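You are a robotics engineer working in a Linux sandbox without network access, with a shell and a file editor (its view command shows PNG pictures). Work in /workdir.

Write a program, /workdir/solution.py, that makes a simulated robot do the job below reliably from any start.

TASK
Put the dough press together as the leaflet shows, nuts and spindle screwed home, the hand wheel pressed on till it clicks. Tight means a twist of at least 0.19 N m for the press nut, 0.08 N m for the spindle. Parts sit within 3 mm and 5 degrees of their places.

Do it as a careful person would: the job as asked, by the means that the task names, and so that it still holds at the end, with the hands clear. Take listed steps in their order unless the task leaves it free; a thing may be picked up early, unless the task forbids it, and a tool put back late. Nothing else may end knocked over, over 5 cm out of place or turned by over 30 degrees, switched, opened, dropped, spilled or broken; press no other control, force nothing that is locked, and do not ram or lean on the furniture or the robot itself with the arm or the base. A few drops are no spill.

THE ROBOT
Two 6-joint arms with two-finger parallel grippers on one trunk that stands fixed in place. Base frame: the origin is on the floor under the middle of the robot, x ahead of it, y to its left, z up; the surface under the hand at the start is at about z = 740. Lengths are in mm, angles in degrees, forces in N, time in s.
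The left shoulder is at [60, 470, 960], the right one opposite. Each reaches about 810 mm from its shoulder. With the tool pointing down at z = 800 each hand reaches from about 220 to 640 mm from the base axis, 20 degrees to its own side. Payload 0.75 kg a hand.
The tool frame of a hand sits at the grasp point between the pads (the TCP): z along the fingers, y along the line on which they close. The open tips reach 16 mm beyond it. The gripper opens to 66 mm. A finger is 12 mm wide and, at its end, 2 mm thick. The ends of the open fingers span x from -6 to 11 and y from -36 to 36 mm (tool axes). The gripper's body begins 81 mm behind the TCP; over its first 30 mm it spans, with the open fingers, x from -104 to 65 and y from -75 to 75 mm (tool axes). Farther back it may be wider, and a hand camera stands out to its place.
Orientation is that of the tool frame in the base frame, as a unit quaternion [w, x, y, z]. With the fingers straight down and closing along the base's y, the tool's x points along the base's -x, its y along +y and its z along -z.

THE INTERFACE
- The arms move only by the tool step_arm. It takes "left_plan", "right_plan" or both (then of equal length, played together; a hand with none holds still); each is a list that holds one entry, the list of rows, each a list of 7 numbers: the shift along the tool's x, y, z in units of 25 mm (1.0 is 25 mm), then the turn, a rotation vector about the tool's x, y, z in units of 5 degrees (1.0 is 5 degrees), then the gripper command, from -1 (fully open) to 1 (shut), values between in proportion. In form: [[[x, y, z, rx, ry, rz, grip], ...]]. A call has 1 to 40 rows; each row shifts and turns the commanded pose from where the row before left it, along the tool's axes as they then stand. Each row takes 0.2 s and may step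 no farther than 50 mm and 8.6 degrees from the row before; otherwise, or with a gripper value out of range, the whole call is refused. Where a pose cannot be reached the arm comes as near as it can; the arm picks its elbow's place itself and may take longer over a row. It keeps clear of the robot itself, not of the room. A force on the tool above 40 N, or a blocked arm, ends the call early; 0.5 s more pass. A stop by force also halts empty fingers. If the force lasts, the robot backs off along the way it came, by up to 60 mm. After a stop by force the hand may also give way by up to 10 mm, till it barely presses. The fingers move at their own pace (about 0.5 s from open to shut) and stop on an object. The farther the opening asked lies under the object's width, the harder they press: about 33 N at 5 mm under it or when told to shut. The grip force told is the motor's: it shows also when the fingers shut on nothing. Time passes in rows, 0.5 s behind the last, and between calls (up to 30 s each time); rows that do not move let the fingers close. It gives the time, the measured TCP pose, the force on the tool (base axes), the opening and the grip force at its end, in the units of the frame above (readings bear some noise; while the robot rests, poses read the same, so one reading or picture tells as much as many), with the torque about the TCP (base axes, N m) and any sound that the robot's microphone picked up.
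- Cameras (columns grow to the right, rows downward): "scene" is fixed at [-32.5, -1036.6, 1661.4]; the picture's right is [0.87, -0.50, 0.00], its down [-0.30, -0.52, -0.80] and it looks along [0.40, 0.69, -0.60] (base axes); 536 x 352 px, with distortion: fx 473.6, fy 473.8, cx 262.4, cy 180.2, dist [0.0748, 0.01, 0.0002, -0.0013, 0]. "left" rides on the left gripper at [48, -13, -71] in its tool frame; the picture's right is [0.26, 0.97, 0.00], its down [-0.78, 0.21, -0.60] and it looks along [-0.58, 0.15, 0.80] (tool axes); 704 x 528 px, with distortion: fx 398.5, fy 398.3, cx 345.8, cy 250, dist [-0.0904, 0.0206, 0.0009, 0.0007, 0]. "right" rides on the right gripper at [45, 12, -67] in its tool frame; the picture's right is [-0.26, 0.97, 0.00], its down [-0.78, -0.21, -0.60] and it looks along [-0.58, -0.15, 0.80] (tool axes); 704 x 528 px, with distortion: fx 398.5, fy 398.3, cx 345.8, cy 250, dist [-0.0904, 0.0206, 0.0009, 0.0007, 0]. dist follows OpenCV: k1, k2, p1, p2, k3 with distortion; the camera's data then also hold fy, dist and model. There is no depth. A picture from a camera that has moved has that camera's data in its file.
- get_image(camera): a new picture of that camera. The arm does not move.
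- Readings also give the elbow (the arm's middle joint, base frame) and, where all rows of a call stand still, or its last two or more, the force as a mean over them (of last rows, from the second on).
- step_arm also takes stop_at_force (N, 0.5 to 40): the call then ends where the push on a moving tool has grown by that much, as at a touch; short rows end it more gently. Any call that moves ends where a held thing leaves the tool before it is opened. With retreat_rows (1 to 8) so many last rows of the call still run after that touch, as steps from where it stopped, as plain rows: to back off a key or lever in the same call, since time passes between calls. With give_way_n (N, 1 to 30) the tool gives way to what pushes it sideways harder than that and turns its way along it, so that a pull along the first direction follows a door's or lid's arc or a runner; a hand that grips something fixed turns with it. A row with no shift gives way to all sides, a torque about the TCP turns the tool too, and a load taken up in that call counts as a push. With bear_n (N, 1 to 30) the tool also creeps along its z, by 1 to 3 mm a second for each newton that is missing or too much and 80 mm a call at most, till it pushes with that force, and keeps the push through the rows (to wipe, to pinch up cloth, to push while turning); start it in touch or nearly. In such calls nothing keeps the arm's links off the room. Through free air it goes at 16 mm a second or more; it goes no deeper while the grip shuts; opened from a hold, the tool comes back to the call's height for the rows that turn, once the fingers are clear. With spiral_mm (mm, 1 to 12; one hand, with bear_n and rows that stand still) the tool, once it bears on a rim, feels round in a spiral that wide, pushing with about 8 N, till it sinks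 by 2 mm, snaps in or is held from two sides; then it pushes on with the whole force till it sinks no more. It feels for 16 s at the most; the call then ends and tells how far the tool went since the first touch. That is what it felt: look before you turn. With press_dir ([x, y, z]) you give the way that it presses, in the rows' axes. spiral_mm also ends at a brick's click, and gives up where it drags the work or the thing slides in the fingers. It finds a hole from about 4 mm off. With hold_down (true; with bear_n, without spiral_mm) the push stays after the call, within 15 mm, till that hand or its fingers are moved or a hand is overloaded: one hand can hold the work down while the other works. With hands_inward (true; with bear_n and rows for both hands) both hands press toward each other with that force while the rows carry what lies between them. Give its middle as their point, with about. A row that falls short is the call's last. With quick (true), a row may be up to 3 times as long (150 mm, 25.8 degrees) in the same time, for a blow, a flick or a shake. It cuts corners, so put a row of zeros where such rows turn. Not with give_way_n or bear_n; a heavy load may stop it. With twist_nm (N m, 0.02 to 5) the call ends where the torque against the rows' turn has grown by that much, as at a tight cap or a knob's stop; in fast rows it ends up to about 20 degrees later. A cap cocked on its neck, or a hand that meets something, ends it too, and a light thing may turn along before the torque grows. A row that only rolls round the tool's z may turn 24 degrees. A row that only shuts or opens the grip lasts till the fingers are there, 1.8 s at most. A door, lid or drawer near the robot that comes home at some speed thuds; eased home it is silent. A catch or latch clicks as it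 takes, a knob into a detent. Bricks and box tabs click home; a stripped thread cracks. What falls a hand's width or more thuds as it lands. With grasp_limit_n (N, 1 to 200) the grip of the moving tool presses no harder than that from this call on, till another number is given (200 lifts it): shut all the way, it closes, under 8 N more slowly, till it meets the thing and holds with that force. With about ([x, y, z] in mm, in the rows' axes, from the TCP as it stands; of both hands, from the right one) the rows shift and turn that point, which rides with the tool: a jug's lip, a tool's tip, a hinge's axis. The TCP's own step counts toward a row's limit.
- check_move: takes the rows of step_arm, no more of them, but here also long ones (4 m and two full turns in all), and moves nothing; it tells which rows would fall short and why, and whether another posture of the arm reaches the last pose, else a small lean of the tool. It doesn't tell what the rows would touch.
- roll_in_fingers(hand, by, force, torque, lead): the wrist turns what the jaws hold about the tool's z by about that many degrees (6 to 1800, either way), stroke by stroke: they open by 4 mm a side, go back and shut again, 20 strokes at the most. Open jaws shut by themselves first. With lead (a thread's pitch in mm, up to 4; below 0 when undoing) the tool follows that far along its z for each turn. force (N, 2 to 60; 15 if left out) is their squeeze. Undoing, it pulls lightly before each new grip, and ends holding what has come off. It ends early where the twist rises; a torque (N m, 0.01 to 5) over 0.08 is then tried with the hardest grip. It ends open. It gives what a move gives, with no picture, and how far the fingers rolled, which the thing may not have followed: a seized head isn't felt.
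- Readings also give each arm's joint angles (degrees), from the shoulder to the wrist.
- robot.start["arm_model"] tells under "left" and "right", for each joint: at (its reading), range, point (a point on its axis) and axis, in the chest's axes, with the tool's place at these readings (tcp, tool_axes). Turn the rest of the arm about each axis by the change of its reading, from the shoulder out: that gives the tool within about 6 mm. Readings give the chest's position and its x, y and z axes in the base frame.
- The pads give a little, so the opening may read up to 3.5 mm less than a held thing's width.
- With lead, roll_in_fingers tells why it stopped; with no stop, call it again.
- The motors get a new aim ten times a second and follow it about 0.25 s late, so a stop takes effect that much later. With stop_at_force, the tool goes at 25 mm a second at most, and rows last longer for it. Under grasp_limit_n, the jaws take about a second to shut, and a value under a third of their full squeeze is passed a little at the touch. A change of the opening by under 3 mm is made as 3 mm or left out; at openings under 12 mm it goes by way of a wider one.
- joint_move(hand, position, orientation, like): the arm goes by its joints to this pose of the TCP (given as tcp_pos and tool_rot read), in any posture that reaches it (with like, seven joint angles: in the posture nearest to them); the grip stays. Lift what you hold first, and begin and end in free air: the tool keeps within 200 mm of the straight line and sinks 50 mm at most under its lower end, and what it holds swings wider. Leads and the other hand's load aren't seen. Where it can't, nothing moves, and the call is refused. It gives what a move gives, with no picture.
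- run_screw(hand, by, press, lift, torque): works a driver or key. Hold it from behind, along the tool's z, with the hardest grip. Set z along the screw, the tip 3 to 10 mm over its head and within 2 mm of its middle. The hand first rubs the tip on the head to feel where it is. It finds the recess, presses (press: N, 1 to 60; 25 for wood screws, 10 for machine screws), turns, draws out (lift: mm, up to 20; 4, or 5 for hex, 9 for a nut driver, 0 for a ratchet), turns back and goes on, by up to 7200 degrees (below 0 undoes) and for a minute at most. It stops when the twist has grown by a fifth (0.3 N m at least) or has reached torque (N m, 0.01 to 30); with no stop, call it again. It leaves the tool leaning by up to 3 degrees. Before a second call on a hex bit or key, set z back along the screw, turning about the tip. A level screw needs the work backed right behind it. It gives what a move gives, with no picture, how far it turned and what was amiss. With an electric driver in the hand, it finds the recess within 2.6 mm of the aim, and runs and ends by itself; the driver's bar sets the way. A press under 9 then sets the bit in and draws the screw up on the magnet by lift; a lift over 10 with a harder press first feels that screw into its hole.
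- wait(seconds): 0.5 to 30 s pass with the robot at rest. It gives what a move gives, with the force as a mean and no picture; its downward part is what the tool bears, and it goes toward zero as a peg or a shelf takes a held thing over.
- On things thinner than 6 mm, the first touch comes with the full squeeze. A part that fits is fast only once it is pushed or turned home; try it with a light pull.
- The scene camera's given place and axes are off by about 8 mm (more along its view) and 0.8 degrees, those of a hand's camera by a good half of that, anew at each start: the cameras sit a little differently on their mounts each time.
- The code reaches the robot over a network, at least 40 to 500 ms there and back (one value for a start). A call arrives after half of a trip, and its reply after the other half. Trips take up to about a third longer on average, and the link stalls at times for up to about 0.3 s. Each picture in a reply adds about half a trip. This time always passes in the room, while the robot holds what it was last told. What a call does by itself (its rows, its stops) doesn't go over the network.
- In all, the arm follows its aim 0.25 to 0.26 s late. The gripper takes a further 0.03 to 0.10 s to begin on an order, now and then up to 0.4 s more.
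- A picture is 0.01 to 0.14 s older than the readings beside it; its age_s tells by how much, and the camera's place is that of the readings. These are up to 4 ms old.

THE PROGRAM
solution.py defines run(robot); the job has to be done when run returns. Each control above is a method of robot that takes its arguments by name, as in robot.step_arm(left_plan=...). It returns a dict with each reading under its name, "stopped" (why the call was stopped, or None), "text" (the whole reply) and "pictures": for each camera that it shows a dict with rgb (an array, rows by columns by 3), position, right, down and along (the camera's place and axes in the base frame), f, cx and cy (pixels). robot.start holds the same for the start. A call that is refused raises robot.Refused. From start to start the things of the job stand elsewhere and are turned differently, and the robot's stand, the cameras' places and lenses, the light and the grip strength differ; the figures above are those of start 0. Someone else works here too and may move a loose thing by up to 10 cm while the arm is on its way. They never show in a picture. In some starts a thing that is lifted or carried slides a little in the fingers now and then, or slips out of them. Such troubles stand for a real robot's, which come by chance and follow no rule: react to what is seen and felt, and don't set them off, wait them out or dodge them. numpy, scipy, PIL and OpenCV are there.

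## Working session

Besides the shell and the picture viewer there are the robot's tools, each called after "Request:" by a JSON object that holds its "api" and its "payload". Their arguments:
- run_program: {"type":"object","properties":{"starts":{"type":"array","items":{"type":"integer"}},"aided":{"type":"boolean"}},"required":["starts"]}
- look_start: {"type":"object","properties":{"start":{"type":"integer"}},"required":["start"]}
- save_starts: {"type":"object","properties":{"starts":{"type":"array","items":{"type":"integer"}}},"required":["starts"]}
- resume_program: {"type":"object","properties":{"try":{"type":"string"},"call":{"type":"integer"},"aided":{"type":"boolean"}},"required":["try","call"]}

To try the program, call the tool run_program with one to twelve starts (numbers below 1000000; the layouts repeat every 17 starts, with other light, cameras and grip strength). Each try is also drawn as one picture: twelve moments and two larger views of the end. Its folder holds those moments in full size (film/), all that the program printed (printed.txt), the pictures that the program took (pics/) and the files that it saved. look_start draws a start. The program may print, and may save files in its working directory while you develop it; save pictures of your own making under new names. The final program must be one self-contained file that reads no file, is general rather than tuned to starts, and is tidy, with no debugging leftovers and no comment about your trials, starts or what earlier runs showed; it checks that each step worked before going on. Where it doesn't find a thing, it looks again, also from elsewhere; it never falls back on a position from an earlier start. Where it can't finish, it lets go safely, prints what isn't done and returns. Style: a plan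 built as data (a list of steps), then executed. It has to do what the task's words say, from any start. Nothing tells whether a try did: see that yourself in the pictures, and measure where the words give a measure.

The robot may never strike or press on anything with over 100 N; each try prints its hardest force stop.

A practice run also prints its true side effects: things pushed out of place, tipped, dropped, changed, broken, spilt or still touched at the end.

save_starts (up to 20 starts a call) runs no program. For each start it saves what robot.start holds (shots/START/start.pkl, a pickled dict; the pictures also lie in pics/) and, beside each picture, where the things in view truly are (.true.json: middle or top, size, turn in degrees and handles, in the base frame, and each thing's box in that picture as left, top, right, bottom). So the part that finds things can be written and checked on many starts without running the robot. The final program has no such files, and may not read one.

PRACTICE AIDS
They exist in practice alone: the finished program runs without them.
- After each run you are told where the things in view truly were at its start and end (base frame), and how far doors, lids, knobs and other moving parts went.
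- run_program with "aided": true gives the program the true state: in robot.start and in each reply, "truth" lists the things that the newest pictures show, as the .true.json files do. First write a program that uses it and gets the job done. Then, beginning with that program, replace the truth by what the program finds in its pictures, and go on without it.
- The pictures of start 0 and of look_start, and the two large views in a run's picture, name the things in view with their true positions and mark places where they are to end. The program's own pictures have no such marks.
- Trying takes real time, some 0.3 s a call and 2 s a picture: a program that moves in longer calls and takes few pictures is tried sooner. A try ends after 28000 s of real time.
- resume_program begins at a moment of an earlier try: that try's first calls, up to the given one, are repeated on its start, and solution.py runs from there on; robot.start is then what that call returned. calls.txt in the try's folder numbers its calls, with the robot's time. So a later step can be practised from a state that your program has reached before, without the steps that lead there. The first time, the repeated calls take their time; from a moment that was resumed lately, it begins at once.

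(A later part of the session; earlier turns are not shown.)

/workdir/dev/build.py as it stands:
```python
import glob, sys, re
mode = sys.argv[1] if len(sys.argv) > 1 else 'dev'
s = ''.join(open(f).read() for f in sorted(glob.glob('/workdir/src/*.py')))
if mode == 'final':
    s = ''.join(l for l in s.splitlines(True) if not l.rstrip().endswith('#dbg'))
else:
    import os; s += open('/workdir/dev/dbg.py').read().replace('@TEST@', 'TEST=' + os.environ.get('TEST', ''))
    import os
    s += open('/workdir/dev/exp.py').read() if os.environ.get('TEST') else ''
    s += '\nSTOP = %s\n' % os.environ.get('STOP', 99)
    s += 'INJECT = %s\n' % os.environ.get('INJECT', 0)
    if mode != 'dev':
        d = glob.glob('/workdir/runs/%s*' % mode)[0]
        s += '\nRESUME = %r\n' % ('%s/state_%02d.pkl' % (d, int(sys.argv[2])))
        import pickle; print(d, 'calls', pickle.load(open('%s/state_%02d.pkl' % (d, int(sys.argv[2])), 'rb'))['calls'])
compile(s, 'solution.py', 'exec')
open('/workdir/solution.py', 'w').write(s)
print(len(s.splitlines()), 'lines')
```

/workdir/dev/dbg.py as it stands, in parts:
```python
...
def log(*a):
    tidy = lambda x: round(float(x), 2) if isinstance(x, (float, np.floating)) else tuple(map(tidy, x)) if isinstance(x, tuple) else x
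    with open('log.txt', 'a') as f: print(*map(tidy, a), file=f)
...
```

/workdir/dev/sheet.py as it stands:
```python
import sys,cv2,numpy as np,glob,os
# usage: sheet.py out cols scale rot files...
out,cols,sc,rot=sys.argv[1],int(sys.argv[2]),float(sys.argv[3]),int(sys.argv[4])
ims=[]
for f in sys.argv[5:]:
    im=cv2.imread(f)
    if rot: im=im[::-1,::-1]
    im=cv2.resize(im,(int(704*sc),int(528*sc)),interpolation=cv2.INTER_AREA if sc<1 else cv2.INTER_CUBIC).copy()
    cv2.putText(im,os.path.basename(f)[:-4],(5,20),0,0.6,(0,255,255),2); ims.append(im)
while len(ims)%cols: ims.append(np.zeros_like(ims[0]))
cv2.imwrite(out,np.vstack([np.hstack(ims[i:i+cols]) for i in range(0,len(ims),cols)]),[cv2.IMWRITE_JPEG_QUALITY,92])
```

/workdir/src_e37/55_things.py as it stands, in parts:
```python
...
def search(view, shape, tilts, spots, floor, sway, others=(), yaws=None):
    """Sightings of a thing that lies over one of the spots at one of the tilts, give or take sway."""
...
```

View /workdir/runs/038_start80/film.png

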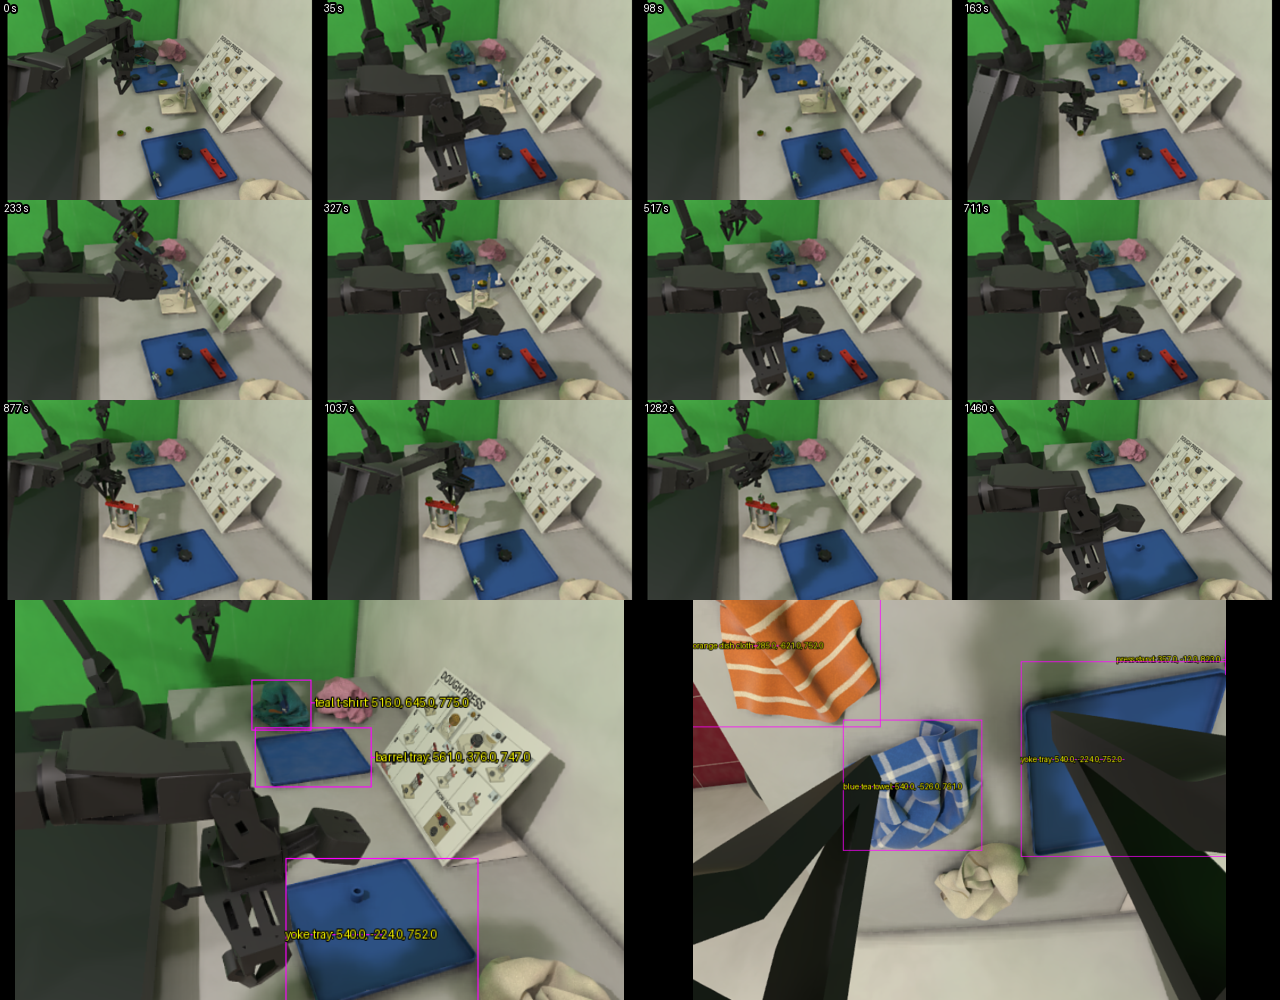

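```bash
cd /workdir; files=""; for s in 80 81 82 83; do files="$files $(ls runs/038_start$s/s*_watch.jpg | tail -1)"; done; echo $files; python dev/sheet.py /tmp/last.png 2 0.8 1 $files
python - <<'E'
import re,glob
for s in range(74,84):
    L=open(f'runs/038_start{s}/log.txt').read().split('\n')
    step=None; out={}
    for l in L:
        m=re.match(r'=== STEP (\d+)',l)
        if m: step=int(m.group(1))
        m=re.search(r'tighten twist (-?[\d.]+)',l)
        if m: out.setdefault(step,[]).append(float(m.group(1)))
    import numpy as np
    print(s,{k:(len(v), round(max(np.convolve(v,np.ones(3)/3,'valid')) if len(v)>2 else max(v),2)) for k,v in out.items()}, sum('snap' in l and 'heard' in l for l in L))
E
grep -c "snap\|click" runs/038_start*/calls.txt | head -3; tail -3 runs/038_start80/calls.txt | cut -c1-300
```

```text
runs/038_start80/s122_watch.jpg runs/038_start81/s191_watch.jpg runs/038_start82/s097_watch.jpg runs/038_start83/s101_watch.jpg
74 {13: (16, np.float64(0.33)), 14: (5, np.float64(0.32)), 15: (3, np.float64(0.23))} 2
75 {13: (6, np.float64(0.34)), 14: (10, np.float64(0.35)), 15: (5, np.float64(0.23))} 2
76 {13: (4, np.float64(0.33)), 14: (6, np.float64(0.35)), 15: (2, 0.34)} 2
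77 {13: (6, np.float64(0.33)), 14: (7, np.float64(0.36)), 15: (3, np.float64(0.26))} 2
78 {13: (12, np.float64(0.37)), 14: (7, np.float64(0.32)), 15: (3, np.float64(0.23))} 2
79 {13: (7, np.float64(0.36)), 14: (4, np.float64(0.34)), 15: (11, np.float64(0.18))} 2
80 {13: (6, np.float64(0.33)), 14: (8, np.float64(0.35)), 15: (4, np.float64(0.21))} 2
81 {13: (3, np.float64(0.32)), 14: (14, np.float64(0.34)), 15: (6, np.float64(0.21))} 2
82 {13: (5, np.float64(0.34)), 14: (5, np.float64(0.32)), 15: (5, np.float64(0.21))} 2
83 {13: (5, np.float64(0.34)), 14: (8, np.float64(0.32)), 15: (4, np.float64(0.22))} 2
runs/038_start74/calls.txt:0
runs/038_start75/calls.txt:0
runs/038_start76/calls.txt:0
673 1454.2 s get_image
674 1455.9 s joint_move
675 1459.5 s step_arm
```

View /tmp/last.png

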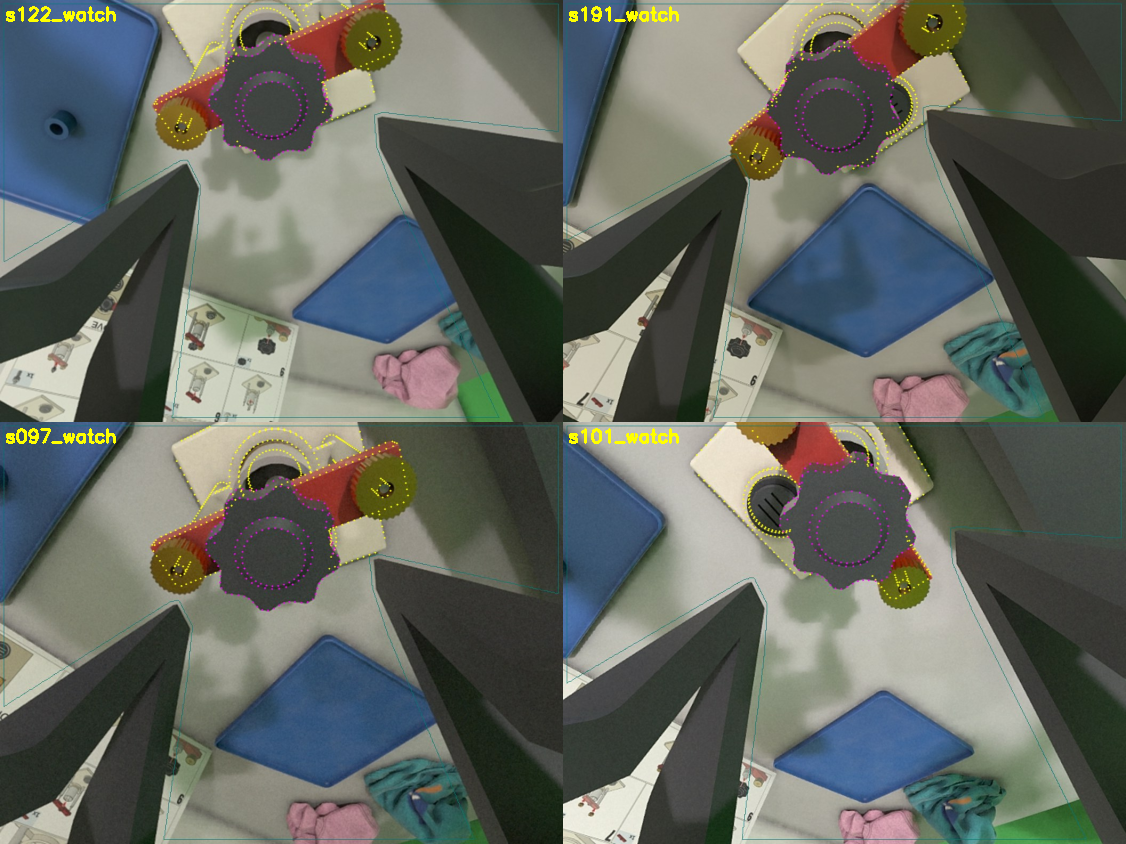

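```bash
cd /workdir; python dev/build.py final >/dev/null; cp solution.py /tmp/final.py; n=$(grep -n "the things and how they are found" solution.py | cut -d: -f1); sed -n 1,400p solution.py
```

```text
"""Puts the dough press together as its leaflet shows.

Lengths are in mm and angles in degrees; poses are 4 x 4 matrices.  Things are found by fitting their
edges in the hand cameras' pictures, and the same fits teach the program how far each arm's readings are off.
"""
from collections import Counter, namedtuple
from contextlib import suppress
from functools import cached_property
from itertools import islice

import cv2
import numpy as np

cv2.setNumThreads(1)
norm = np.linalg.norm


# ---------------------------------------------------------------- poses

def turn(axis, angle):
    """Rotation about the x (0), y (1) or z (2) axis; angle may be an array."""
    c, s = np.cos(np.radians(angle)), np.sin(np.radians(angle))
    i, j = (axis + 1) % 3, (axis + 2) % 3
    R = np.zeros(np.shape(angle) + (3, 3))
    R[..., axis, axis], R[..., i, i], R[..., j, j], R[..., i, j], R[..., j, i] = 1, c, c, -s, s
    return R


def Rx(angle):
    return turn(0, angle)


def Ry(angle):
    return turn(1, angle)


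def Rz(angle):
    return turn(2, angle)


def frame(R=np.eye(3), p=(0, 0, 0)):
    T = np.zeros(max(np.shape(R)[:-2], np.shape(p)[:-1], key=len) + (4, 4))
    T[..., :3, :3], T[..., :3, 3], T[..., 3, 3] = R, p, 1
    return T


def shift(x=0, y=0, z=0):
    return frame(p=(x, y, z))


def inv(T):
    R = np.swapaxes(T[..., :3, :3], -1, -2)
    return frame(R, -(R @ T[..., :3, 3:])[..., 0])


def apply(T, P):
    if T.ndim == 2:
        return np.asarray(P, float) @ T[:3, :3].T + T[:3, 3]
    return np.asarray(P, float) @ np.swapaxes(T[..., :3, :3], -1, -2) + T[..., None, :3, 3]


def nudge(x):
    """The pose made of the shift x[:3] and the rotation vector x[3:], for one x or many."""
    x = np.asarray(x, float)
    if x.ndim == 1:
        return frame(cv2.Rodrigues(np.radians(x[3:]))[0], x[:3])
    K, half = np.cross(np.eye(3), np.radians(x[:, None, 3:])), norm(x[:, 3:], axis=1)[:, None, None] / 360
    return frame(np.eye(3) + np.sinc(2 * half) * K + np.sinc(half) ** 2 / 2 * K @ K, x[:, :3])


def rotvec(R):
    v = np.array([R[2, 1] - R[1, 2], R[0, 2] - R[2, 0], R[1, 0] - R[0, 1]]) / 2
    angle = np.arctan2(norm(v), (np.trace(R) - 1) / 2)
    if angle > 3:
        return np.degrees(cv2.Rodrigues(np.ascontiguousarray(R))[0][:, 0])
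    return np.degrees(v / np.sinc(angle / np.pi))


def between(A, B):
    """The nudge that leads from pose A to pose B, in A's axes."""
    D = inv(A) @ B
    return np.r_[D[:3, 3], rotvec(D[:3, :3])]


def heading(v):
    v = np.asarray(v, float)
    return np.degrees(np.arctan2(v[..., 1], v[..., 0]))


def wrap(angle, period=360):
    return (angle + period / 2) % period - period / 2


def lean(T):
    return np.degrees(np.arccos(np.clip(T[..., 2, 2], -1, 1)))


def from_quaternion(q):
    v = np.asarray(q[1:], float)
    return cv2.Rodrigues(2 * np.arctan2(norm(v), q[0]) * v / max(norm(v), 1e-12))[0]


def to_quaternion(R):
    v = np.radians(rotvec(R))
    return [float(np.cos(norm(v) / 2))] + (v / 2 * np.sinc(norm(v) / 2 / np.pi)).tolist()


# ---------------------------------------------------------------- the arms' geometry

TABLE, TRAY_FLOOR = 740.0, 744.0
SIDE = {'left': 1, 'right': -1}
SHOULDER = {hand: np.array([60, 470 * side, 960.0]) for hand, side in SIDE.items()}
UPPER_ARM, FOREARM, HAND, STRETCH = np.array([59.55, 0, 300]), 300.0, 199.7, 600.0
JOINT_MIN = np.array([-170, -98, 27, -120, 14, -171])
JOINT_MAX = np.array([170, 66, 168, 120, 122, 171])
DOWN = np.diag([-1.0, 1, -1])


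def forward(hand, q, elbow=False):
    """The tool's pose at the joint angles q (one set or many)."""
    q, s = np.asarray(q, float), -SIDE[hand]
    waist = Rz(s * q[..., 0])
    middle = SHOULDER[hand] + waist @ Ry(q[..., 1]) @ UPPER_ARM
    fore = waist @ Ry(q[..., 1] + q[..., 2])
    R = fore @ Rz(s * q[..., 3]) @ Ry(q[..., 4]) @ Rz(s * q[..., 5])
    T = frame(R, middle + fore[..., 2] * FOREARM + R[..., 2] * HAND)
    return (T, middle) if elbow else T


def inverse(hand, T):
    """The joint angles for one tool pose or many; beyond reach they are those of the stretched arm."""
    s, upper = -SIDE[hand], norm(UPPER_ARM)
    bend = np.degrees(np.arctan2(UPPER_ARM[0], UPPER_ARM[2]))
    w = T[..., :3, 3] - T[..., :3, 2] * HAND - SHOULDER[hand]
    d = np.maximum(norm(w, axis=-1), 10)
    at_shoulder = np.degrees(np.arccos(np.clip((upper ** 2 + d * d - FOREARM ** 2) / (2 * upper * d), -1, 1)))
    at_elbow = np.degrees(np.arccos(np.clip((d * d - upper ** 2 - FOREARM ** 2) / (2 * upper * FOREARM), -1, 1)))
    q1 = np.degrees(np.arctan2(np.hypot(w[..., 0], w[..., 1]), w[..., 2])) - at_shoulder - bend
    q2 = at_elbow + bend
    M = np.swapaxes(Rz(heading(w)) @ Ry(q1 + q2), -1, -2) @ T[..., :3, :3]
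    roll = heading(np.stack([-M[..., 2, 0], M[..., 2, 1]], -1))
    return np.stack([s * heading(w), q1, q2, s * heading(M[..., :2, 2]), lean(M), s * roll], -1)


def within_reach(hand, T):
    """The poses T; those that are too far lean outward, just enough."""
    axis, out = T[..., :3, 2], T[..., :3, 3] - SHOULDER[hand]
    far = norm(out, axis=-1, keepdims=True)
    angle = np.arccos(np.clip((axis * out).sum(-1, keepdims=True) / far, -1, 1))
    most = np.arccos(np.clip((far ** 2 + HAND ** 2 - STRETCH ** 2) / (2 * far * HAND), -1, 1))
    swing = np.cross(axis, out) / far / np.maximum(np.sin(angle), 1e-6) * np.degrees(np.maximum(angle - most, 0))
    return frame(nudge(np.concatenate([0 * swing, swing], -1))[..., :3, :3] @ T[..., :3, :3], T[..., :3, 3])


def joints_for(hand, T, beyond=0):
    return np.clip(inverse(hand, within_reach(hand, T)), JOINT_MIN - beyond, JOINT_MAX + beyond)


def slack(q):
    """How many degrees the joints have left to their nearest limit."""
    return np.minimum(q - JOINT_MIN, JOINT_MAX - q).min(-1)


def pointing(hand, p, pitch=0, roll=0):
    """A tool pose at p that leans outward from the hand's shoulder by pitch."""
    p = np.asarray(p, float)
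    return frame(Rz(heading(p - SHOULDER[hand])) @ Ry(-np.asarray(pitch, float)) @ DOWN @ Rz(roll), p)


# ---------------------------------------------------------------- shapes

class Tube:
    """An upright tube.  edges tells which of its lines show: T and B its outer top and bottom,
    t and b the inner ones, S its sides."""

    def __init__(self, r, z0, z1, edges, hole=0, at=(0, 0), count=48):
        self.r, self.z0, self.z1, self.edges, self.hole, self.count = r, z0, z1, edges, hole, count
        self.at = np.array(at, float)

    def lines(self):
        a = (np.arange(self.count) + 0.5) * 2 * np.pi / self.count
        out, along = np.c_[np.cos(a), np.sin(a), 0 * a], np.c_[-np.sin(a), np.cos(a), 0 * a]
        for key, r, z in (('T', self.r, self.z1), ('B', self.r, self.z0), ('t', self.hole, self.z1),
                          ('b', self.hole, self.z0)):
            if key in self.edges:
                yield out * r + [*self.at, z], along * r * 2 * np.pi / self.count

    def sides(self, eye):
        if 'S' in self.edges:
            d, n = eye[:2] - self.at, int(np.clip((self.z1 - self.z0) / 2.5, 3, 24))
            step = np.tile([0, 0, (self.z1 - self.z0) / n], (n, 1))
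            for side in (-1, 1):
                a = np.arctan2(d[1], d[0]) + side * np.arccos(self.r / max(np.hypot(*d), self.r))
                foot = [self.at[0] + self.r * np.cos(a), self.at[1] + self.r * np.sin(a), self.z0]
                yield foot + step * (np.arange(n) + 0.5)[:, None], step

    def crossed(self, P, D, grow):
        """What share of the stretches from P to P + D lies in the solid."""
        za, zb = (self.z0 - grow - P[:, 2]) / D[:, 2], (self.z1 + grow - P[:, 2]) / D[:, 2]
        lo, hi = np.maximum(np.minimum(za, zb), 0), np.minimum(np.maximum(za, zb), 1)
        o = P[:, :2] - self.at
        a, b, c = (D[:, :2] ** 2).sum(1), (o * D[:, :2]).sum(1), (o * o).sum(1)

        def within(r):
            root = np.sqrt(np.maximum(b * b - a * (c - r * r), 0))
            return np.maximum(np.minimum(hi, (root - b) / a) - np.maximum(lo, (-root - b) / a), 0)
        return within(self.r + grow) - (within(self.hole - grow) if self.hole else 0)

    def distance(self, P):
        r = np.hypot(P[..., 0] - self.at[0], P[..., 1] - self.at[1])
        across = np.maximum(r - self.r, self.hole - r) if self.hole else r - self.r
        return combine(across, np.maximum(self.z0 - P[..., 2], P[..., 2] - self.z1))


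class Star(Tube):
    """A tube with eight lobes that reach from r out to tips."""

    def __init__(self, r, tips, z0, z1):
        super().__init__(r, z0, z1, '', count=64)
        self.tips = tips

    def lines(self):
        a = np.arange(self.count + 1) * 2 * np.pi / self.count
        r = self.tips - (self.tips - self.r) * np.sin(np.clip((abs(wrap(a, np.pi / 4)) * 8 / np.pi - 0.2) / 0.8, 0, 1) * np.pi / 2)
        for z in (self.z0, self.z1):
            P = np.c_[r * np.cos(a), r * np.sin(a), 0 * a + z]
            yield (P[1:] + P[:-1]) / 2, P[1:] - P[:-1]

    def distance(self, P):
        return combine(np.hypot(P[..., 0], P[..., 1]) - self.tips, np.maximum(self.z0 - P[..., 2], P[..., 2] - self.z1))


class Box:
    """An upright box.  edges: T and B its top and bottom lines along the axes in along, S its upright ones."""

    def __init__(self, lo, hi, edges='', along=(0, 1), step=5, trim=1):
        self.lo, self.hi = np.minimum(lo, hi).astype(float), np.maximum(lo, hi).astype(float)
        self.edges, self.along, self.step, self.trim = edges, along, step, trim

    def lines(self):
        for axis in (*self.along, 2):
            u, v = [k for k in range(3) if k != axis]
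            length = self.hi[axis] - self.lo[axis] - 2 * self.trim
            n = max(3, int(length / self.step))
            step = np.tile(np.eye(3)[axis] * length / n, (n, 1))
            for a in (self.lo, self.hi):
                for b, key in ((self.lo, 'B'), (self.hi, 'T')):
                    if (key if axis < 2 else 'S') in self.edges:
                        first = np.zeros(3)
                        first[[axis, u, v]] = self.lo[axis] + self.trim, a[u], b[v]
                        yield first + step * (np.arange(n) + 0.5)[:, None], step

    def sides(self, eye):
        return ()

    def crossed(self, P, D, grow):
        a, b = (self.lo - grow - P) / D, (self.hi + grow - P) / D
        return np.maximum(np.minimum(np.maximum(a, b).min(1), 1) - np.maximum(np.minimum(a, b).max(1), 0), 0)

    def distance(self, P):
        d = np.maximum(self.lo - P, P - self.hi)
        return combine(combine(d[..., 0], d[..., 1]), d[..., 2])


class Wire:
    """Straight lines that hide nothing."""

    def __init__(self, ends, count=14):
        self.ends, self.count = np.array(ends, float), count

    def lines(self):
        for a, b in self.ends:
            yield a + np.linspace(0.08, 0.92, self.count)[:, None] * (b - a), np.tile((b - a) / self.count, (self.count, 1))

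    def sides(self, eye):
        return ()

    def crossed(self, P, D, grow):
        return np.zeros(len(P))


def combine(a, b):
    """The signed distance to what two slabs share, from the signed distances to each."""
    return np.hypot(np.maximum(a, 0), np.maximum(b, 0)) + np.minimum(np.maximum(a, b), 0)


class Shape:
    """Solids in one frame whose origin is the middle of the thing's foot."""

    def __init__(self, radius, height, *solids, finish=None, period=0, rests=(0,)):
        """period: the turn after which it looks the same (0 if round); rests: the tilts at which it can lie."""
        self.radius, self.height, self.solids = radius, height, solids
        self.finish, self.period, self.rests = finish, period, rests
        self.lines = [line for solid in solids for line in solid.lines()]
        self.rim = np.vstack([line[0] for line in self.lines])

    @cached_property
    def cloud(self):
        P = np.random.default_rng(0).uniform(-1, 1, (30000, 3)) * (np.ptp(self.rim, axis=0) / 2 + 6) + (0, 0, self.height / 2)
        return P, self.distance(P)

    @cached_property
    def core(self):
        return self.cloud[0][self.cloud[1] < -0.7][:70]

    @cached_property
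    def shell(self):
        return self.cloud[0][abs(self.cloud[1] - 3) < 0.8][:300]

    def resting(self, tilt, yaw, spots, floor):
        """Its pose when it lies on the floor with its middle over each of the spots."""
        T = frame(Rz(yaw) @ Rx(tilt)) @ shift(z=-self.height / 2)
        spots = np.asarray(spots, float)
        return frame(p=np.concatenate([spots, 0 * spots[..., :1] + floor - self.lowest(T)], -1)) @ T

    def lowest(self, T):
        return apply(T, self.rim)[:, 2].min()

    def outline(self, eye):
        """Points on the edges that may show from the eye, and the stretch of edge that each stands for."""
        lines = self.lines + [line for solid in self.solids for line in solid.sides(eye)]
        return np.vstack([line[0] for line in lines]), np.vstack([line[1] for line in lines])

    def hides(self, P, eye, grow):
        D = eye - P
        D[abs(D) < 1e-6] = 1e-6
        return sum(solid.crossed(P, D, grow) for solid in self.solids) > 1e-5

    def distance(self, P):
        return np.min([solid.distance(P) for solid in self.solids], 0)


PLATE, POST_X, POST_Y, POST_TOP, STUD_TOP, RING_Y = 11.8, 50.1, 30.5, 142.3, 166.0, -41.8
RING_FLOOR, RING_TOP, CRADLE_TOP = 14.0, 17.6, 58.8
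LEDGE, DIE_BODY, DIE_TOP, YOKE_BAR, YOKE_TOP = 54.8, 11.0, 16.0, 11.5, 19.7
SPINDLE_FOOT, COLLAR_FOOT, COLLAR_TOP, SPINDLE_TOP = 135.7, 30.0, 42.0, 54.0


def stand_solids():
    solids = [Box((-75, -80, 0), (75, 80, PLATE), 'TB', step=6, trim=9),
              Tube(31.1, RING_FLOOR, RING_TOP, 'Ttb', 26.6, (0, RING_Y)), Tube(31.1, PLATE, RING_FLOOR, 'B', at=(0, RING_Y)),
              Tube(33.2, LEDGE, CRADLE_TOP, 'Ttb', 26.55, (0, POST_Y)), Tube(33.2, 48.9, LEDGE, 'Btb', 19.8, (0, POST_Y))]
    for s in (-1, 1):
        solids += [Tube(7, PLATE, POST_TOP, 'TSB', at=(s * POST_X, POST_Y), count=16),
                   Tube(2.9, POST_TOP, STUD_TOP, 'TS', at=(s * POST_X, POST_Y), count=8),
                   Box((s * 32, POST_Y - 7.4, 48.9), (s * POST_X, POST_Y + 7.4, LEDGE), 'TB', (0,), 3, 2.7)]
    return solids


def yoke_solids(y=0, z=0):
    return [Box((-63, y - 13, z), (63, y + 13, z + YOKE_BAR), 'TBS', step=3),
            Tube(12, z + YOKE_BAR, z + YOKE_TOP, 'TBt', 6.4, (0, y), 32)]


RIMS = [Box((-140, s * 121, 4), (140, s * 125, 14), 'T', (0,), 8, 14) for s in (-1, 1)]
RIMS += [Box((s * 136, -125, 4), (s * 140, 125, 14), 'T', (1,), 8, 14) for s in (-1, 1)]
TRAY = Shape(188, 14, Box((-140, -125, 0), (140, 125, 4), 'B', step=8, trim=14), *RIMS, finish='blue', period=180)
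TRAY_RIM = Shape(188, 14, *RIMS)


def die_shape(finish):
    return Shape(26, DIE_TOP, Tube(26, 0, DIE_BODY, 'TBS'), Tube(21.6, DIE_BODY, 14.5, 'TB'), Tube(20, 14.5, DIE_TOP, 'T'),
                 finish=finish, rests=(0, 180, 90))


STAND, YOKED_STAND = Shape(110, STUD_TOP, *stand_solids()), Shape(110, STUD_TOP, *stand_solids(), *yoke_solids(POST_Y, POST_TOP))
NOODLE_DIE, RIBBON_DIE = die_shape('gold'), die_shape('black')
BARREL = Shape(25.5, 58, Tube(25.5, 0, 58, 'TBStb', 21.7), rests=(0, 90))
PISTON = Shape(21.5, 64, Tube(21.5, 0, 10, 'TBS'), Tube(8, 10, 62.7, 'S'), Tube(7, 62.7, 64, 'T', count=24),
               finish='white', rests=(0, 104))
YOKE = Shape(64, YOKE_TOP, *yoke_solids(), *[Tube(3.5, YOKE_BAR - 0.1, YOKE_BAR, 'T', at=(s * POST_X, 0), count=12) for s in (-1, 1)],
             finish='red', period=180, rests=(0, 180, 90))
NUT = Shape(13, 15, Tube(12.7, 5, 15, 'TBSt', 3.25, count=32), Tube(7, 0, 5, 'TBb', 3.25, count=24), finish='gold', rests=(0, 180, 90))
SPINDLE = Shape(11, SPINDLE_TOP, Tube(11, COLLAR_FOOT, COLLAR_TOP, 'TBS', count=32), Tube(5.8, 0, COLLAR_FOOT, 'BS', count=16),
                Tube(5, COLLAR_TOP, 53, 'S'), Tube(4.2, 53, SPINDLE_TOP, 'T', count=16), finish='steel', rests=(80, 0))
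WHEEL = Shape(26, 16, Star(22.2, 26.2, 0, 13), Tube(15, 13, 13.1, 'T', count=32), Tube(12, 13, 16, 'T', count=32),
              finish='black', period=45, rests=(0, 180, 90))
SOCKET = Shape(13, 20, Tube(12, 0, 20, 'TBSt', 6.6, count=32))

# A finger's sections, in the tool's frame: z, x from and to, y from and to (beyond the opening).
FINGER = np.array([(15.5, -1.1, 8.6, 0, 2), (0, -6.5, 11.6, 0, 8.5), (-20, -13.5, 15.8, 2, 17), (-40, -21, 22, 4, 24),
                   (-55, -26, 26, 5, 26), (-70, -20, 20, 5, 26)])
FULL_OPENING = 66.0


def finger_outline(opening):
    """The fingers' edges that the hand's camera sees against the room."""
    edges = [((8.61, 0, 14.4), (-1.11, 0, 14.4)), ((8.61, 1.92, 14.4), (14.57, 14.7, -15)), ((-1.11, 0, 14.4), (-16.68, 4.27, -30))]
    return Shape(50, 15, Wire([[(x, side * (opening / 2 + y), z) for x, y, z in edge] for edge in edges for side in (-1, 1)]))


def hand_balls(hand, opening):
    """Balls (x, y, z, radius) in the tool's frame that stand for the fingers, the gripper and the wrist."""
    balls = []
    for z in (15, 11, 5, -3, -14, -28, -44, -60):
        x0, x1, y0, y1 = (np.interp(-z, -FINGER[:, 0], FINGER[:, k]) for k in range(1, 5))
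        r = (y1 - y0) / 2
        for x in np.linspace(x0 + 0.6 * r, x1 - 0.6 * r, 3):
            balls += [(x, side * (opening / 2 + y0 + r), z, r) for side in (-1, 1)]
    balls += [(-2, y, -88, 21) for y in np.linspace(-60, 60, 7)]
```

```bash
cd /workdir; cat src/40_arm.py src/70_setup.py
```

```text
# ---------------------------------------------------------------- one arm

STIFFNESS = np.array([43, 265, 227, 10.3, 37, 10.4])  # of the joints, in N m a radian


class Trouble(Exception):
    """A step did not work out."""


class Arm:
    """Moves one arm along joint paths.  The readings are off by self.error: six joint angles, then a nudge of the
    camera on its mount.  Friction leaves each joint behind its command, by self.lag[0] when it last turned
    backward and by self.lag[1] when it last turned forward; the commands make up for that."""

    def __init__(self, robot, hand):
        self.robot, self.hand, self.error = robot, hand, np.zeros(12)
        self.opening, self.held, self.hold, self.grip, self.clicks = FULL_OPENING, None, None, None, 0
        self.lag = np.array([[0.25, 1.0, 0.45, 0.1, 0.25, 0.2], [-0.2, -0.4, -0.45, -0.3, -0.25, -0.2]])
        self.take(robot.start)
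        self.told_mount = inv(forward(hand, self.reading)) @ View(robot.start['pictures'][hand]).told
        self.way, self.command, self.lost, self.parked = np.zeros(6), self.reading.copy(), True, False

    def take(self, reply):
        self.reply, self.gap = reply, reply[self.hand + '_finger_gap']
        told = frame(from_quaternion(reply[self.hand + '_tool_rot']), reply[self.hand + '_tcp_pos'])
        self.reading = inverse(self.hand, told)
        self.clicks += any(sound in str(reply.get('heard')) for sound in ('click', 'snap'))
        return reply

    @property
    def q(self):
        return self.reading + self.error[:6]

    @property
    def pose(self):
        return forward(self.hand, self.q)

    @property
    def mount(self):
        return self.told_mount @ nudge(self.error[6:])

    def camera(self, view, error=None):
        error = self.error if error is None else error
        return forward(self.hand, view.reading + error[:6]) @ self.told_mount @ nudge(error[6:])

    def picture(self, masked=True):
        view = View(self.robot.get_image(camera=self.hand)['pictures'][self.hand])
        view.arm, view.reading = self, inverse(self.hand, view.told @ inv(self.told_mount))
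        self.reading = view.reading
        if masked:
            view.mask_fingers(inv(self.mount), self.gap + 2 * (self.opening == 0))
        return view

    def check_hold(self):
        if self.held and self.gap < self.hold.width - 7:
            part, self.held, self.opening = self.held, None, self.hold.opening
            part.lose(self.pose[:3, 3])
            raise Trouble('the %s slipped out of the fingers' % part.name)

    def behind(self, way):
        return self.lag.mean(0) + way * (self.lag[1] - self.lag[0]) / 2

    @property
    def aim(self):
        """Where the joints would come to rest in free air."""
        return self.command + self.behind(self.way) + self.error[:6]

    def leverage(self, q, joints=3):
        """How the tool's point moves with each of the first joints."""
        return (forward(self.hand, q + 0.01 * np.eye(6)[:joints])[:, :3, 3] - forward(self.hand, q)[:3, 3]).T / 0.01

    def send(self, commands, **options):
        """Plays one row for each set of joint angles.  False if the arm was stopped."""
        poses = forward(self.hand, np.vstack([self.command, commands]))
        rows, grip = [], float(np.clip(1 - 2 * self.opening / FULL_OPENING, -1, 1))
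        for a, b in zip(poses, poses[1:]):
            step = between(a, b).round(7)
            pieces = int(max(norm(step[:3]) / 48, norm(step[3:]) / 8.4)) + 1 if step[:5].any() else 1 + int(abs(step[5]) / 24)
            part = nudge(step / pieces)[:3, :3].T
            for k in range(pieces):
                ahead = np.linalg.matrix_power(part, k) @ step[:3]
                rows.append((np.r_[ahead / 25, step[3:] / 5] / pieces).tolist() + [grip])
        for first in range(0, len(rows), 40):
            reply = self.take(self.robot.step_arm(**{self.hand + '_plan': [rows[first:first + 40]]}, **options))
            log('    send', len(rows), reply['t'], 'lag', self.reading - commands[-1], extra(reply))  #dbg
            if reply['stopped'] or 'out of reach' in reply['text']:
                self.forget_command()
                self.check_hold()
                return False
        self.command = np.array(commands[-1])
        self.check_hold()
        return True

    def forget_command(self):
        self.command, self.way, self.lost = self.reading.copy(), np.zeros(6), True

    def regain(self):
        """Gives the arm a command that is known: the pose where it stands."""
        aim = self.reading - self.behind(0)
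        T = forward(self.hand, aim)
        try:
            self.take(self.robot.joint_move(hand=self.hand, position=T[:3, 3].tolist(), orientation=to_quaternion(T[:3, :3])))
            log('    regain', self.reading - aim, extra(self.reply))  #dbg
        except self.robot.Refused:
            log('    regain refused')  #dbg
            return
        self.command, self.way, self.lost = aim, np.zeros(6), False

    def follow(self, path, pace=1.0, free=True, **options):
        """Goes through the joint angles of path, easing in and out; pace 1 is about 200 mm a second."""
        path = np.vstack([self.aim, path])
        poses = forward(self.hand, path)
        turns = lean(inv(poses[:-1]) @ poses[1:]) / 7
        moves = norm(np.diff(poses[:, :3, 3], axis=0), axis=1) / 42
        clock = np.r_[0, np.cumsum(np.max([turns, moves, abs(np.diff(path, axis=0)).max(1) / 7.5], 0) / pace + 1e-9)]
        speed = np.ones(int(clock[-1]) + 2 + min(2, int(clock[-1])))
        speed[0], speed[-2:] = 0.5, (0.5, 0.2)
        commands, last = [], path[0]
        for t in np.cumsum(speed) / speed.sum() * clock[-1]:
            q = np.array([np.interp(t, clock, column) for column in path.T])
            self.way, last = np.clip(self.way + (q - last) / 0.08, -1, 1), q
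            commands.append(q - self.error[:6] - self.behind(self.way))
        if not self.send(commands, **options):
            return False
        if free and not self.lost:
            self.learn_lag()
        return True

    def learn_lag(self):
        miss = np.linalg.solve(self.leverage(self.q), self.pose[:3, 3] - forward(self.hand, self.aim)[:3, 3])
        if abs(miss).max() > 2.5:
            self.lost = True
            return
        share = np.clip(1 + np.outer((-1, 1), self.way[:3]), 0, 1)
        self.lag[:, :3] += 0.8 * share * miss
        short = np.maximum(0.2 - (self.lag[0, :3] - self.lag[1, :3]), 0)
        self.lag[:, :3] += (1 - share) * np.outer((1, -1), short)

    def line(self, T, start=None):
        """Joint angles along the straight way to the pose T."""
        start = forward(self.hand, self.aim) if start is None else start
        step = between(start, T)
        shares = np.linspace(0, 1, int(max(norm(step[:3]) / 10, norm(step[3:]) / 4)) + 2)[1:]
        return joints_for(self.hand, start @ nudge(np.outer(shares, step)), 3)

    def glide(self, T, pace=0.3, **options):
        return self.follow(self.line(T), pace, **options)

    def miss(self, T):
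        """How far the tool's point, or the foot of what it holds, is from where it would be at T."""
        return ((T - self.pose) @ (self.grip if self.held else np.eye(4)))[:3, 3]

    def budge(self, step):
        """Shifts the commanded pose, without making up for friction."""
        shares = 1 - np.linspace(1, 0, 5 + int(norm(step) / 4))[1:] ** 1.5
        return self.send(joints_for(self.hand, frame(p=np.outer(shares, step)) @ forward(self.hand, self.command), 5))

    def steer(self, T):
        """Goes straight to T, and makes up for what the readings then show to be missing."""
        self.glide(T, 0.12, free=False)
        for _ in range(3):
            log('   steer', self.miss(T), between(self.pose, T)[3:])  #dbg
            if norm(self.miss(T)) > 1.2:
                self.budge(0.7 * self.miss(T))

    def creep(self, T, rises, within=1.5):
        """Comes down on T by way of the rises above it, and steers by the readings."""
        for k, rise in enumerate([*rises, *[rises[-1]] * 2]):
            miss = self.miss(shift(z=rise) @ T)
            log('   creep', rise, miss)  #dbg
            if k >= len(rises) and norm(miss[:2]) < within and miss[2] > -1.5:
                break
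            self.budge(np.r_[0.7 * miss[:2], min(0.8 * miss[2], 0)])

    def yielding(self, force):
        """By how much the joints give under a force at the tool's point."""
        return np.degrees(np.degrees(self.leverage(self.q, 6)).T @ force / 1000 / STIFFNESS)

    def bear(self, force):
        """Brings the upward pull of a tool that is held fast to this force, by small steps.  False if the arm was stopped."""
        start = self.pose
        for _ in range(7):
            missing = self.reply[self.hand + '_contact_force'] + np.array([0, 0, force])
            log('   bear', self.hand, force, missing)  #dbg
            missing[:2] -= np.clip(missing[:2], -6, 6)
            if norm(missing) < 2.5 or norm(self.miss(start)) > 20:
                break
            step = self.yielding(missing * min(0.9, 7 / norm(missing)))
            if not self.send(np.linspace(self.command, self.command + step, 4)[1:]):
                return False
        return True

    def press(self, most):
        """Bears down harder and harder until something clicks."""
        rest, clicks = self.command.copy(), self.clicks
        for force in range(8, most + 1, 4):
            if not self.send(np.linspace(self.command, rest + self.yielding((0, 0, -force)), 4)[1:]):
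                return
            log('  press', force, self.pose[:3, 3], self.reply[self.hand + '_contact_force'], extra(self.reply))  #dbg
            if self.clicks > clicks:
                break
        self.send(np.linspace(self.command, rest, 4)[1:])

    def roll(self, angle, step=23.5, **options):
        """Turns the wrist about the tool's z; a positive angle screws in."""
        angles = np.linspace(0, -SIDE[self.hand] * angle, int(np.ceil(abs(angle) / step)) + 1)[1:]
        return self.send(self.command + np.outer(angles, np.eye(6)[5]), **options)

    @property
    def rolled(self):
        return -SIDE[self.hand] * self.command[5]

    @property
    def twist(self):
        """The torque with which the wrist screws in."""
        return -self.pose[:3, 2] @ self.reply[self.hand + '_wrist_torque']

    def set_opening(self, opening, **options):
        self.opening = opening
        return self.send([self.command] * 3, **options)

    def feel(self, force, width):
        """Bears down and feels round for an opening."""
        self.send([self.command] * 3, bear_n=force, spiral_mm=width, press_dir=(-self.pose[2, :3]).tolist())
        self.forget_command()


# ---------------------------------------------------------------- getting to know the arms and the bench

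def check_cameras(bench):
    """Raises both hands and learns from the fingers how each camera sits."""
    for hand, arm in bench.arms.items():
        arm.regain()
        arm.parked = False
        arm.glide(shift(z=max(0, 1000 - arm.pose[2, 3])) @ arm.pose, 0.8)
        for y in (370, 300, 440):
            arm.follow(np.linspace(arm.aim, inverse(hand, pointing(hand, (400, SIDE[hand] * y, 1050), 50)), 20)[1:])
            views = []
            for opening in (25, 45, FULL_OPENING):
                arm.set_opening(opening)
                views.append((arm.picture(masked=False), arm.gap))
            if bench.gauge.see_fingers(arm, views):
                break
        else:
            raise Trouble('the %s camera does not show the fingers' % hand)
        bench.park(arm)


def find_stand(bench, arm, reach=None):
    """Searches for the stand from several sides: within reach of where it was, then all over the table."""
    for middle, reach in [(bench.gauge.state[24:26].copy(), reach)] * bool(reach) + [(np.array([480.0, 0]), 220)]:
        for aside, roll in (((0, 0), 0), ((0, 90), 0), ((0, -90), 0), ((-110, 0), 40), ((90, 0), -40)):
            view = bench.look(arm, (*(middle + aside), TABLE + 40), 420, 10, roll, -0.18)
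            if bench.gauge.find_stand(view, *bench.landmark(arm), middle, reach):
                bench.stand_found, bench.stand_touched = True, False
                return
    raise Trouble('the stand is nowhere to be seen')


def refind_stand(bench, arm):
    """Finds the stand again after it was touched."""
    if bench.see_stand(bench.look(arm, apply(bench.gauge.stand, (0, 0, 70)), *STAND_VIEWS[0])) is None:
        find_stand(bench, arm, 66)
    bench.see_stand(bench.look(arm, apply(bench.gauge.stand, (0, 0, 70)), *STAND_VIEWS[1]))


def study_stand(bench, arm):
    """Looks at the stand from four sides, which also tells the arm's errors."""
    for _ in range(3):
        if not bench.stand_found:
            find_stand(bench, arm)
        middle = apply(bench.gauge.stand, (0, 0, 50))
        if sum(bench.see_stand(bench.look(arm, middle, *way)) is not None for way in STAND_VIEWS) >= 3:
            return
        bench.stand_found = False
    raise Trouble('the stand cannot be made out')


def survey(bench, hand):
    """Finds the stand, the tray and the parts on one hand's side."""
    arm, tray = bench.arms[hand], bench.trays[hand == 'right']
    study_stand(bench, arm)
    views = [bench.look(arm, (x, SIDE[hand] * y, TABLE + 10), distance, pitch, 0, -0.12) for (x, y), distance, pitch in LOOKOUTS[::-1]]
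    for view in views:
        bench.see_stand(view)
    bench.find(tray, views[1:])
    middle = np.array([480, SIDE[hand] * 280]) if tray.pose is None else tray.middle
    for thing in bench.things[2:]:
        if thing.hand == hand and thing.seat is None:
            bench.find(thing, views, middle, 120 if thing is bench.socket else 340)
    for view in views[1::3]: snap('survey', view, bench.solids())  #dbg
```

```bash
cd /workdir; python - <<'E'
import re,numpy as np
for s in range(74,84):
    L=open(f'runs/038_start{s}/log.txt').read().split('\n')
    step=None; free={}; lag={}
    for l in L:
        m=re.match(r'=== STEP (\d+)',l)
        if m: step=int(m.group(1))
        m=re.search(r'stroke (-?[\d.]+) True twist (-?[\d.]+)',l)
        if m: free.setdefault(step,[]).append(float(m.group(2)))
    print(s,{k:(len(v),round(float(np.median(v)),3)) for k,v in free.items()})
E
grep "stroke\|tighten\|=== STEP 1[3-6]" runs/038_start79/log.txt | cut -c1-170 | tail -45
```

```text
74 {13: (6, 0.06), 14: (6, 0.025), 15: (4, 0.04)}
75 {13: (6, 0.045), 14: (6, 0.02), 15: (4, 0.05)}
76 {13: (6, 0.04), 14: (6, 0.04), 15: (4, 0.025)}
77 {13: (6, 0.07), 14: (6, 0.045), 15: (4, 0.03)}
78 {13: (6, 0.02), 14: (7, 0.02), 15: (4, 0.02)}
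79 {13: (6, 0.015), 14: (6, 0.025), 15: (4, 0.03)}
80 {13: (6, 0.01), 14: (6, 0.01), 15: (4, 0.02)}
81 {13: (6, 0.015), 14: (6, 0.02), 15: (4, 0.03)}
82 {13: (6, -0.01), 14: (6, 0.055), 15: (4, 0.035)}
83 {13: (6, 0.02), 14: (6, 0.03), 15: (4, 0.02)}
  stroke 7.71 True twist 0.01 rolled 160.0 lag [ 0.03  1.29  0.48 -0.19  0.34 -0.69] 24.8 
  stroke 6.75 True twist 0.02 rolled 160.0 lag [ 0.08  1.28  0.46 -0.12  0.2  -0.43] 24.3 
  stroke 6.36 True twist 0.0 rolled 160.0 lag [ 0.06  1.2   0.47 -0.1   0.02 -0.62] 24.7 
  stroke 4.87 True twist 0.03 rolled 160.0 lag [ 0.08  1.2   0.39 -0.1   0.1  -0.6 ] 24.7 
  stroke 4.27 True twist -0.01 rolled 160.0 lag [ 0.06  1.29  0.4  -0.08  0.36 -0.44] 24.3 
  stroke 3.13 True twist 0.04 rolled 160.0 lag [ 0.11  1.53  0.91  0.02  0.45 -0.66] 24.8 
  stroke 2.24 False twist 0.0 rolled 118.28 lag [0. 0. 0. 0. 0. 0.] 23.3 ['stopped in row 14 (right hand): the torque grew by the amount asked; the commanded pose is now 
  tighten twist 0.1 rolled -156.8 lag [-0.64  1.15 -0.17 -0.27  0.41 -1.53] 24.7 
  tighten twist -0.02 rolled -153.8 lag [-0.59  1.1  -0.11 -0.34  0.41 -1.02] 24.5 
  tighten twist 0.17 rolled -150.8 lag [-0.53  1.1  -0.14 -0.43  0.5  -1.76] 24.5 
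  tighten twist 0.24 rolled -147.8 lag [-0.49  1.06 -0.05 -0.44  0.43 -2.44] 24.3 
  tighten twist 0.28 rolled -144.8 lag [-0.48  1.    0.04 -0.36  0.44 -2.8 ] 24.5 
  tighten twist 0.37 rolled -143.3 lag [-0.44  1.02 -0.05 -0.4   0.55 -3.05] 24.5 
  tighten twist 0.43 rolled -141.8 lag [-0.4   0.9   0.15 -0.45  0.34 -3.34] 24.5 
=== STEP 14 screw the second nut home t 693.4 cpu 64.56 calls 402
  stroke 6.77 True twist 0.06 rolled 160.0 lag [-0.19  0.68 -0.34 -0.18  0.37 -0.41] 24.8 
  stroke 6.37 True twist 0.02 rolled 160.0 lag [-0.21  0.81 -0.18 -0.02  0.63 -0.45] 24.3 
  stroke 5.75 True twist -0.02 rolled 160.0 lag [-0.17  1.07  0.03  0.12  0.6  -0.42] 24.7 
  stroke 4.45 True twist 0.03 rolled 160.0 lag [-0.02  1.14  0.04 -0.09  0.22 -0.61] 24.7 
  stroke 3.93 True twist 0.0 rolled 160.0 lag [-0.07  1.11  0.32  0.03 -0.05 -0.6 ] 24.3 
  stroke 2.61 True twist 0.07 rolled 160.0 lag [-0.04  1.3   0.03 -0.05  0.19 -0.55] 24.8 
  stroke 1.5 False twist -0.18 rolled 107.08 lag [0. 0. 0. 0. 0. 0.] 24.1 ['stopped in row 35 (right hand): the torque grew by the amount asked; the commanded pose is now
  tighten twist 0.3 rolled -156.84 lag [-0.02  0.95 -0.39 -0.    0.08 -3.3 ] 24.5 
  tighten twist 0.33 rolled -155.34 lag [ 0.07  0.91 -0.34 -0.2   0.04 -3.26] 24.5 
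  tighten twist 0.33 rolled -153.84 lag [ 0.07  0.86 -0.24 -0.16 -0.06 -3.58] 24.5 
  tighten twist 0.37 rolled -152.34 lag [ 0.06  0.92 -0.36 -0.13  0.09 -3.77] 24.5 
=== STEP 15 screw the spindle home t 856.7 cpu 69.34 calls 487
  stroke 12.11 True twist 0.04 rolled 160.0 lag [-0.1   0.52  0.13  0.04 -0.02 -0.57] 21.1 
  stroke 9.04 True twist 0.03 rolled 160.0 lag [-0.29  0.88  0.51 -0.17 -0.31 -0.45] 20.6 
  stroke 6.67 True twist 0.0 rolled 160.0 lag [-0.27  1.31  0.4  -0.23  0.25 -0.41] 20.9 
  stroke 4.07 True twist 0.03 rolled 160.0 lag [-0.18  1.47  0.36 -0.23 -0.24 -0.35] 20.6 
  stroke 1.65 False twist -0.21 rolled 37.39 lag [0. 0. 0. 0. 0. 0.] 20.6 ['stopped in row 26 (right hand): the torque grew by the amount asked; the commanded pose is now
  tighten twist 0.13 rolled -157.1 lag [ 0.04  0.79 -0.12  0.08 -0.15 -2.76] 21.1 
  tighten twist 0.14 rolled -154.1 lag [ 0.06  0.65  0.1   0.19 -0.24 -2.49] 21.1 
  tighten twist 0.13 rolled -151.1 lag [ 0.09  0.72 -0.03  0.22 -0.1  -2.22] 20.9 
  tighten twist 0.04 rolled -148.1 lag [ 0.18  0.61  0.1   0.1  -0.22 -1.78] 20.7 
  tighten twist 0.06 rolled -145.1 lag [ 0.2   0.62  0.09  0.12 -0.27 -2.04] 20.7 
  stroke 0.21 False twist -0.14 rolled -141.95 lag [0. 0. 0. 0. 0. 0.] 20.6 ['stopped in row 3 (right hand): the torque grew by the amount asked; the commanded pose is no
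  tighten twist 0.22 rolled -158.66 lag [-0.18  0.47 -0.44  0.    0.1  -2.64] 21.1 
  tighten twist 0.2 rolled -157.16 lag [-0.2   0.47 -0.43  0.08  0.1  -2.47] 21.1 
  tighten twist 0.13 rolled -155.66 lag [-0.15  0.47 -0.43 -0.    0.09 -2.09] 21.1 
  tighten twist 0.15 rolled -152.66 lag [-0.17  0.45 -0.4   0.16  0.11 -2.39] 21.1 
  tighten twist 0.11 rolled -149.66 lag [-0.05  0.53 -0.55 -0.01  0.33 -1.63] 20.9 
  tighten twist 0.12 rolled -146.66 lag [-0.09  0.44 -0.38  0.08  0.02 -1.61] 20.7 
=== STEP 16 press the hand wheel on t 1009.9 cpu 73.58 calls 577
```

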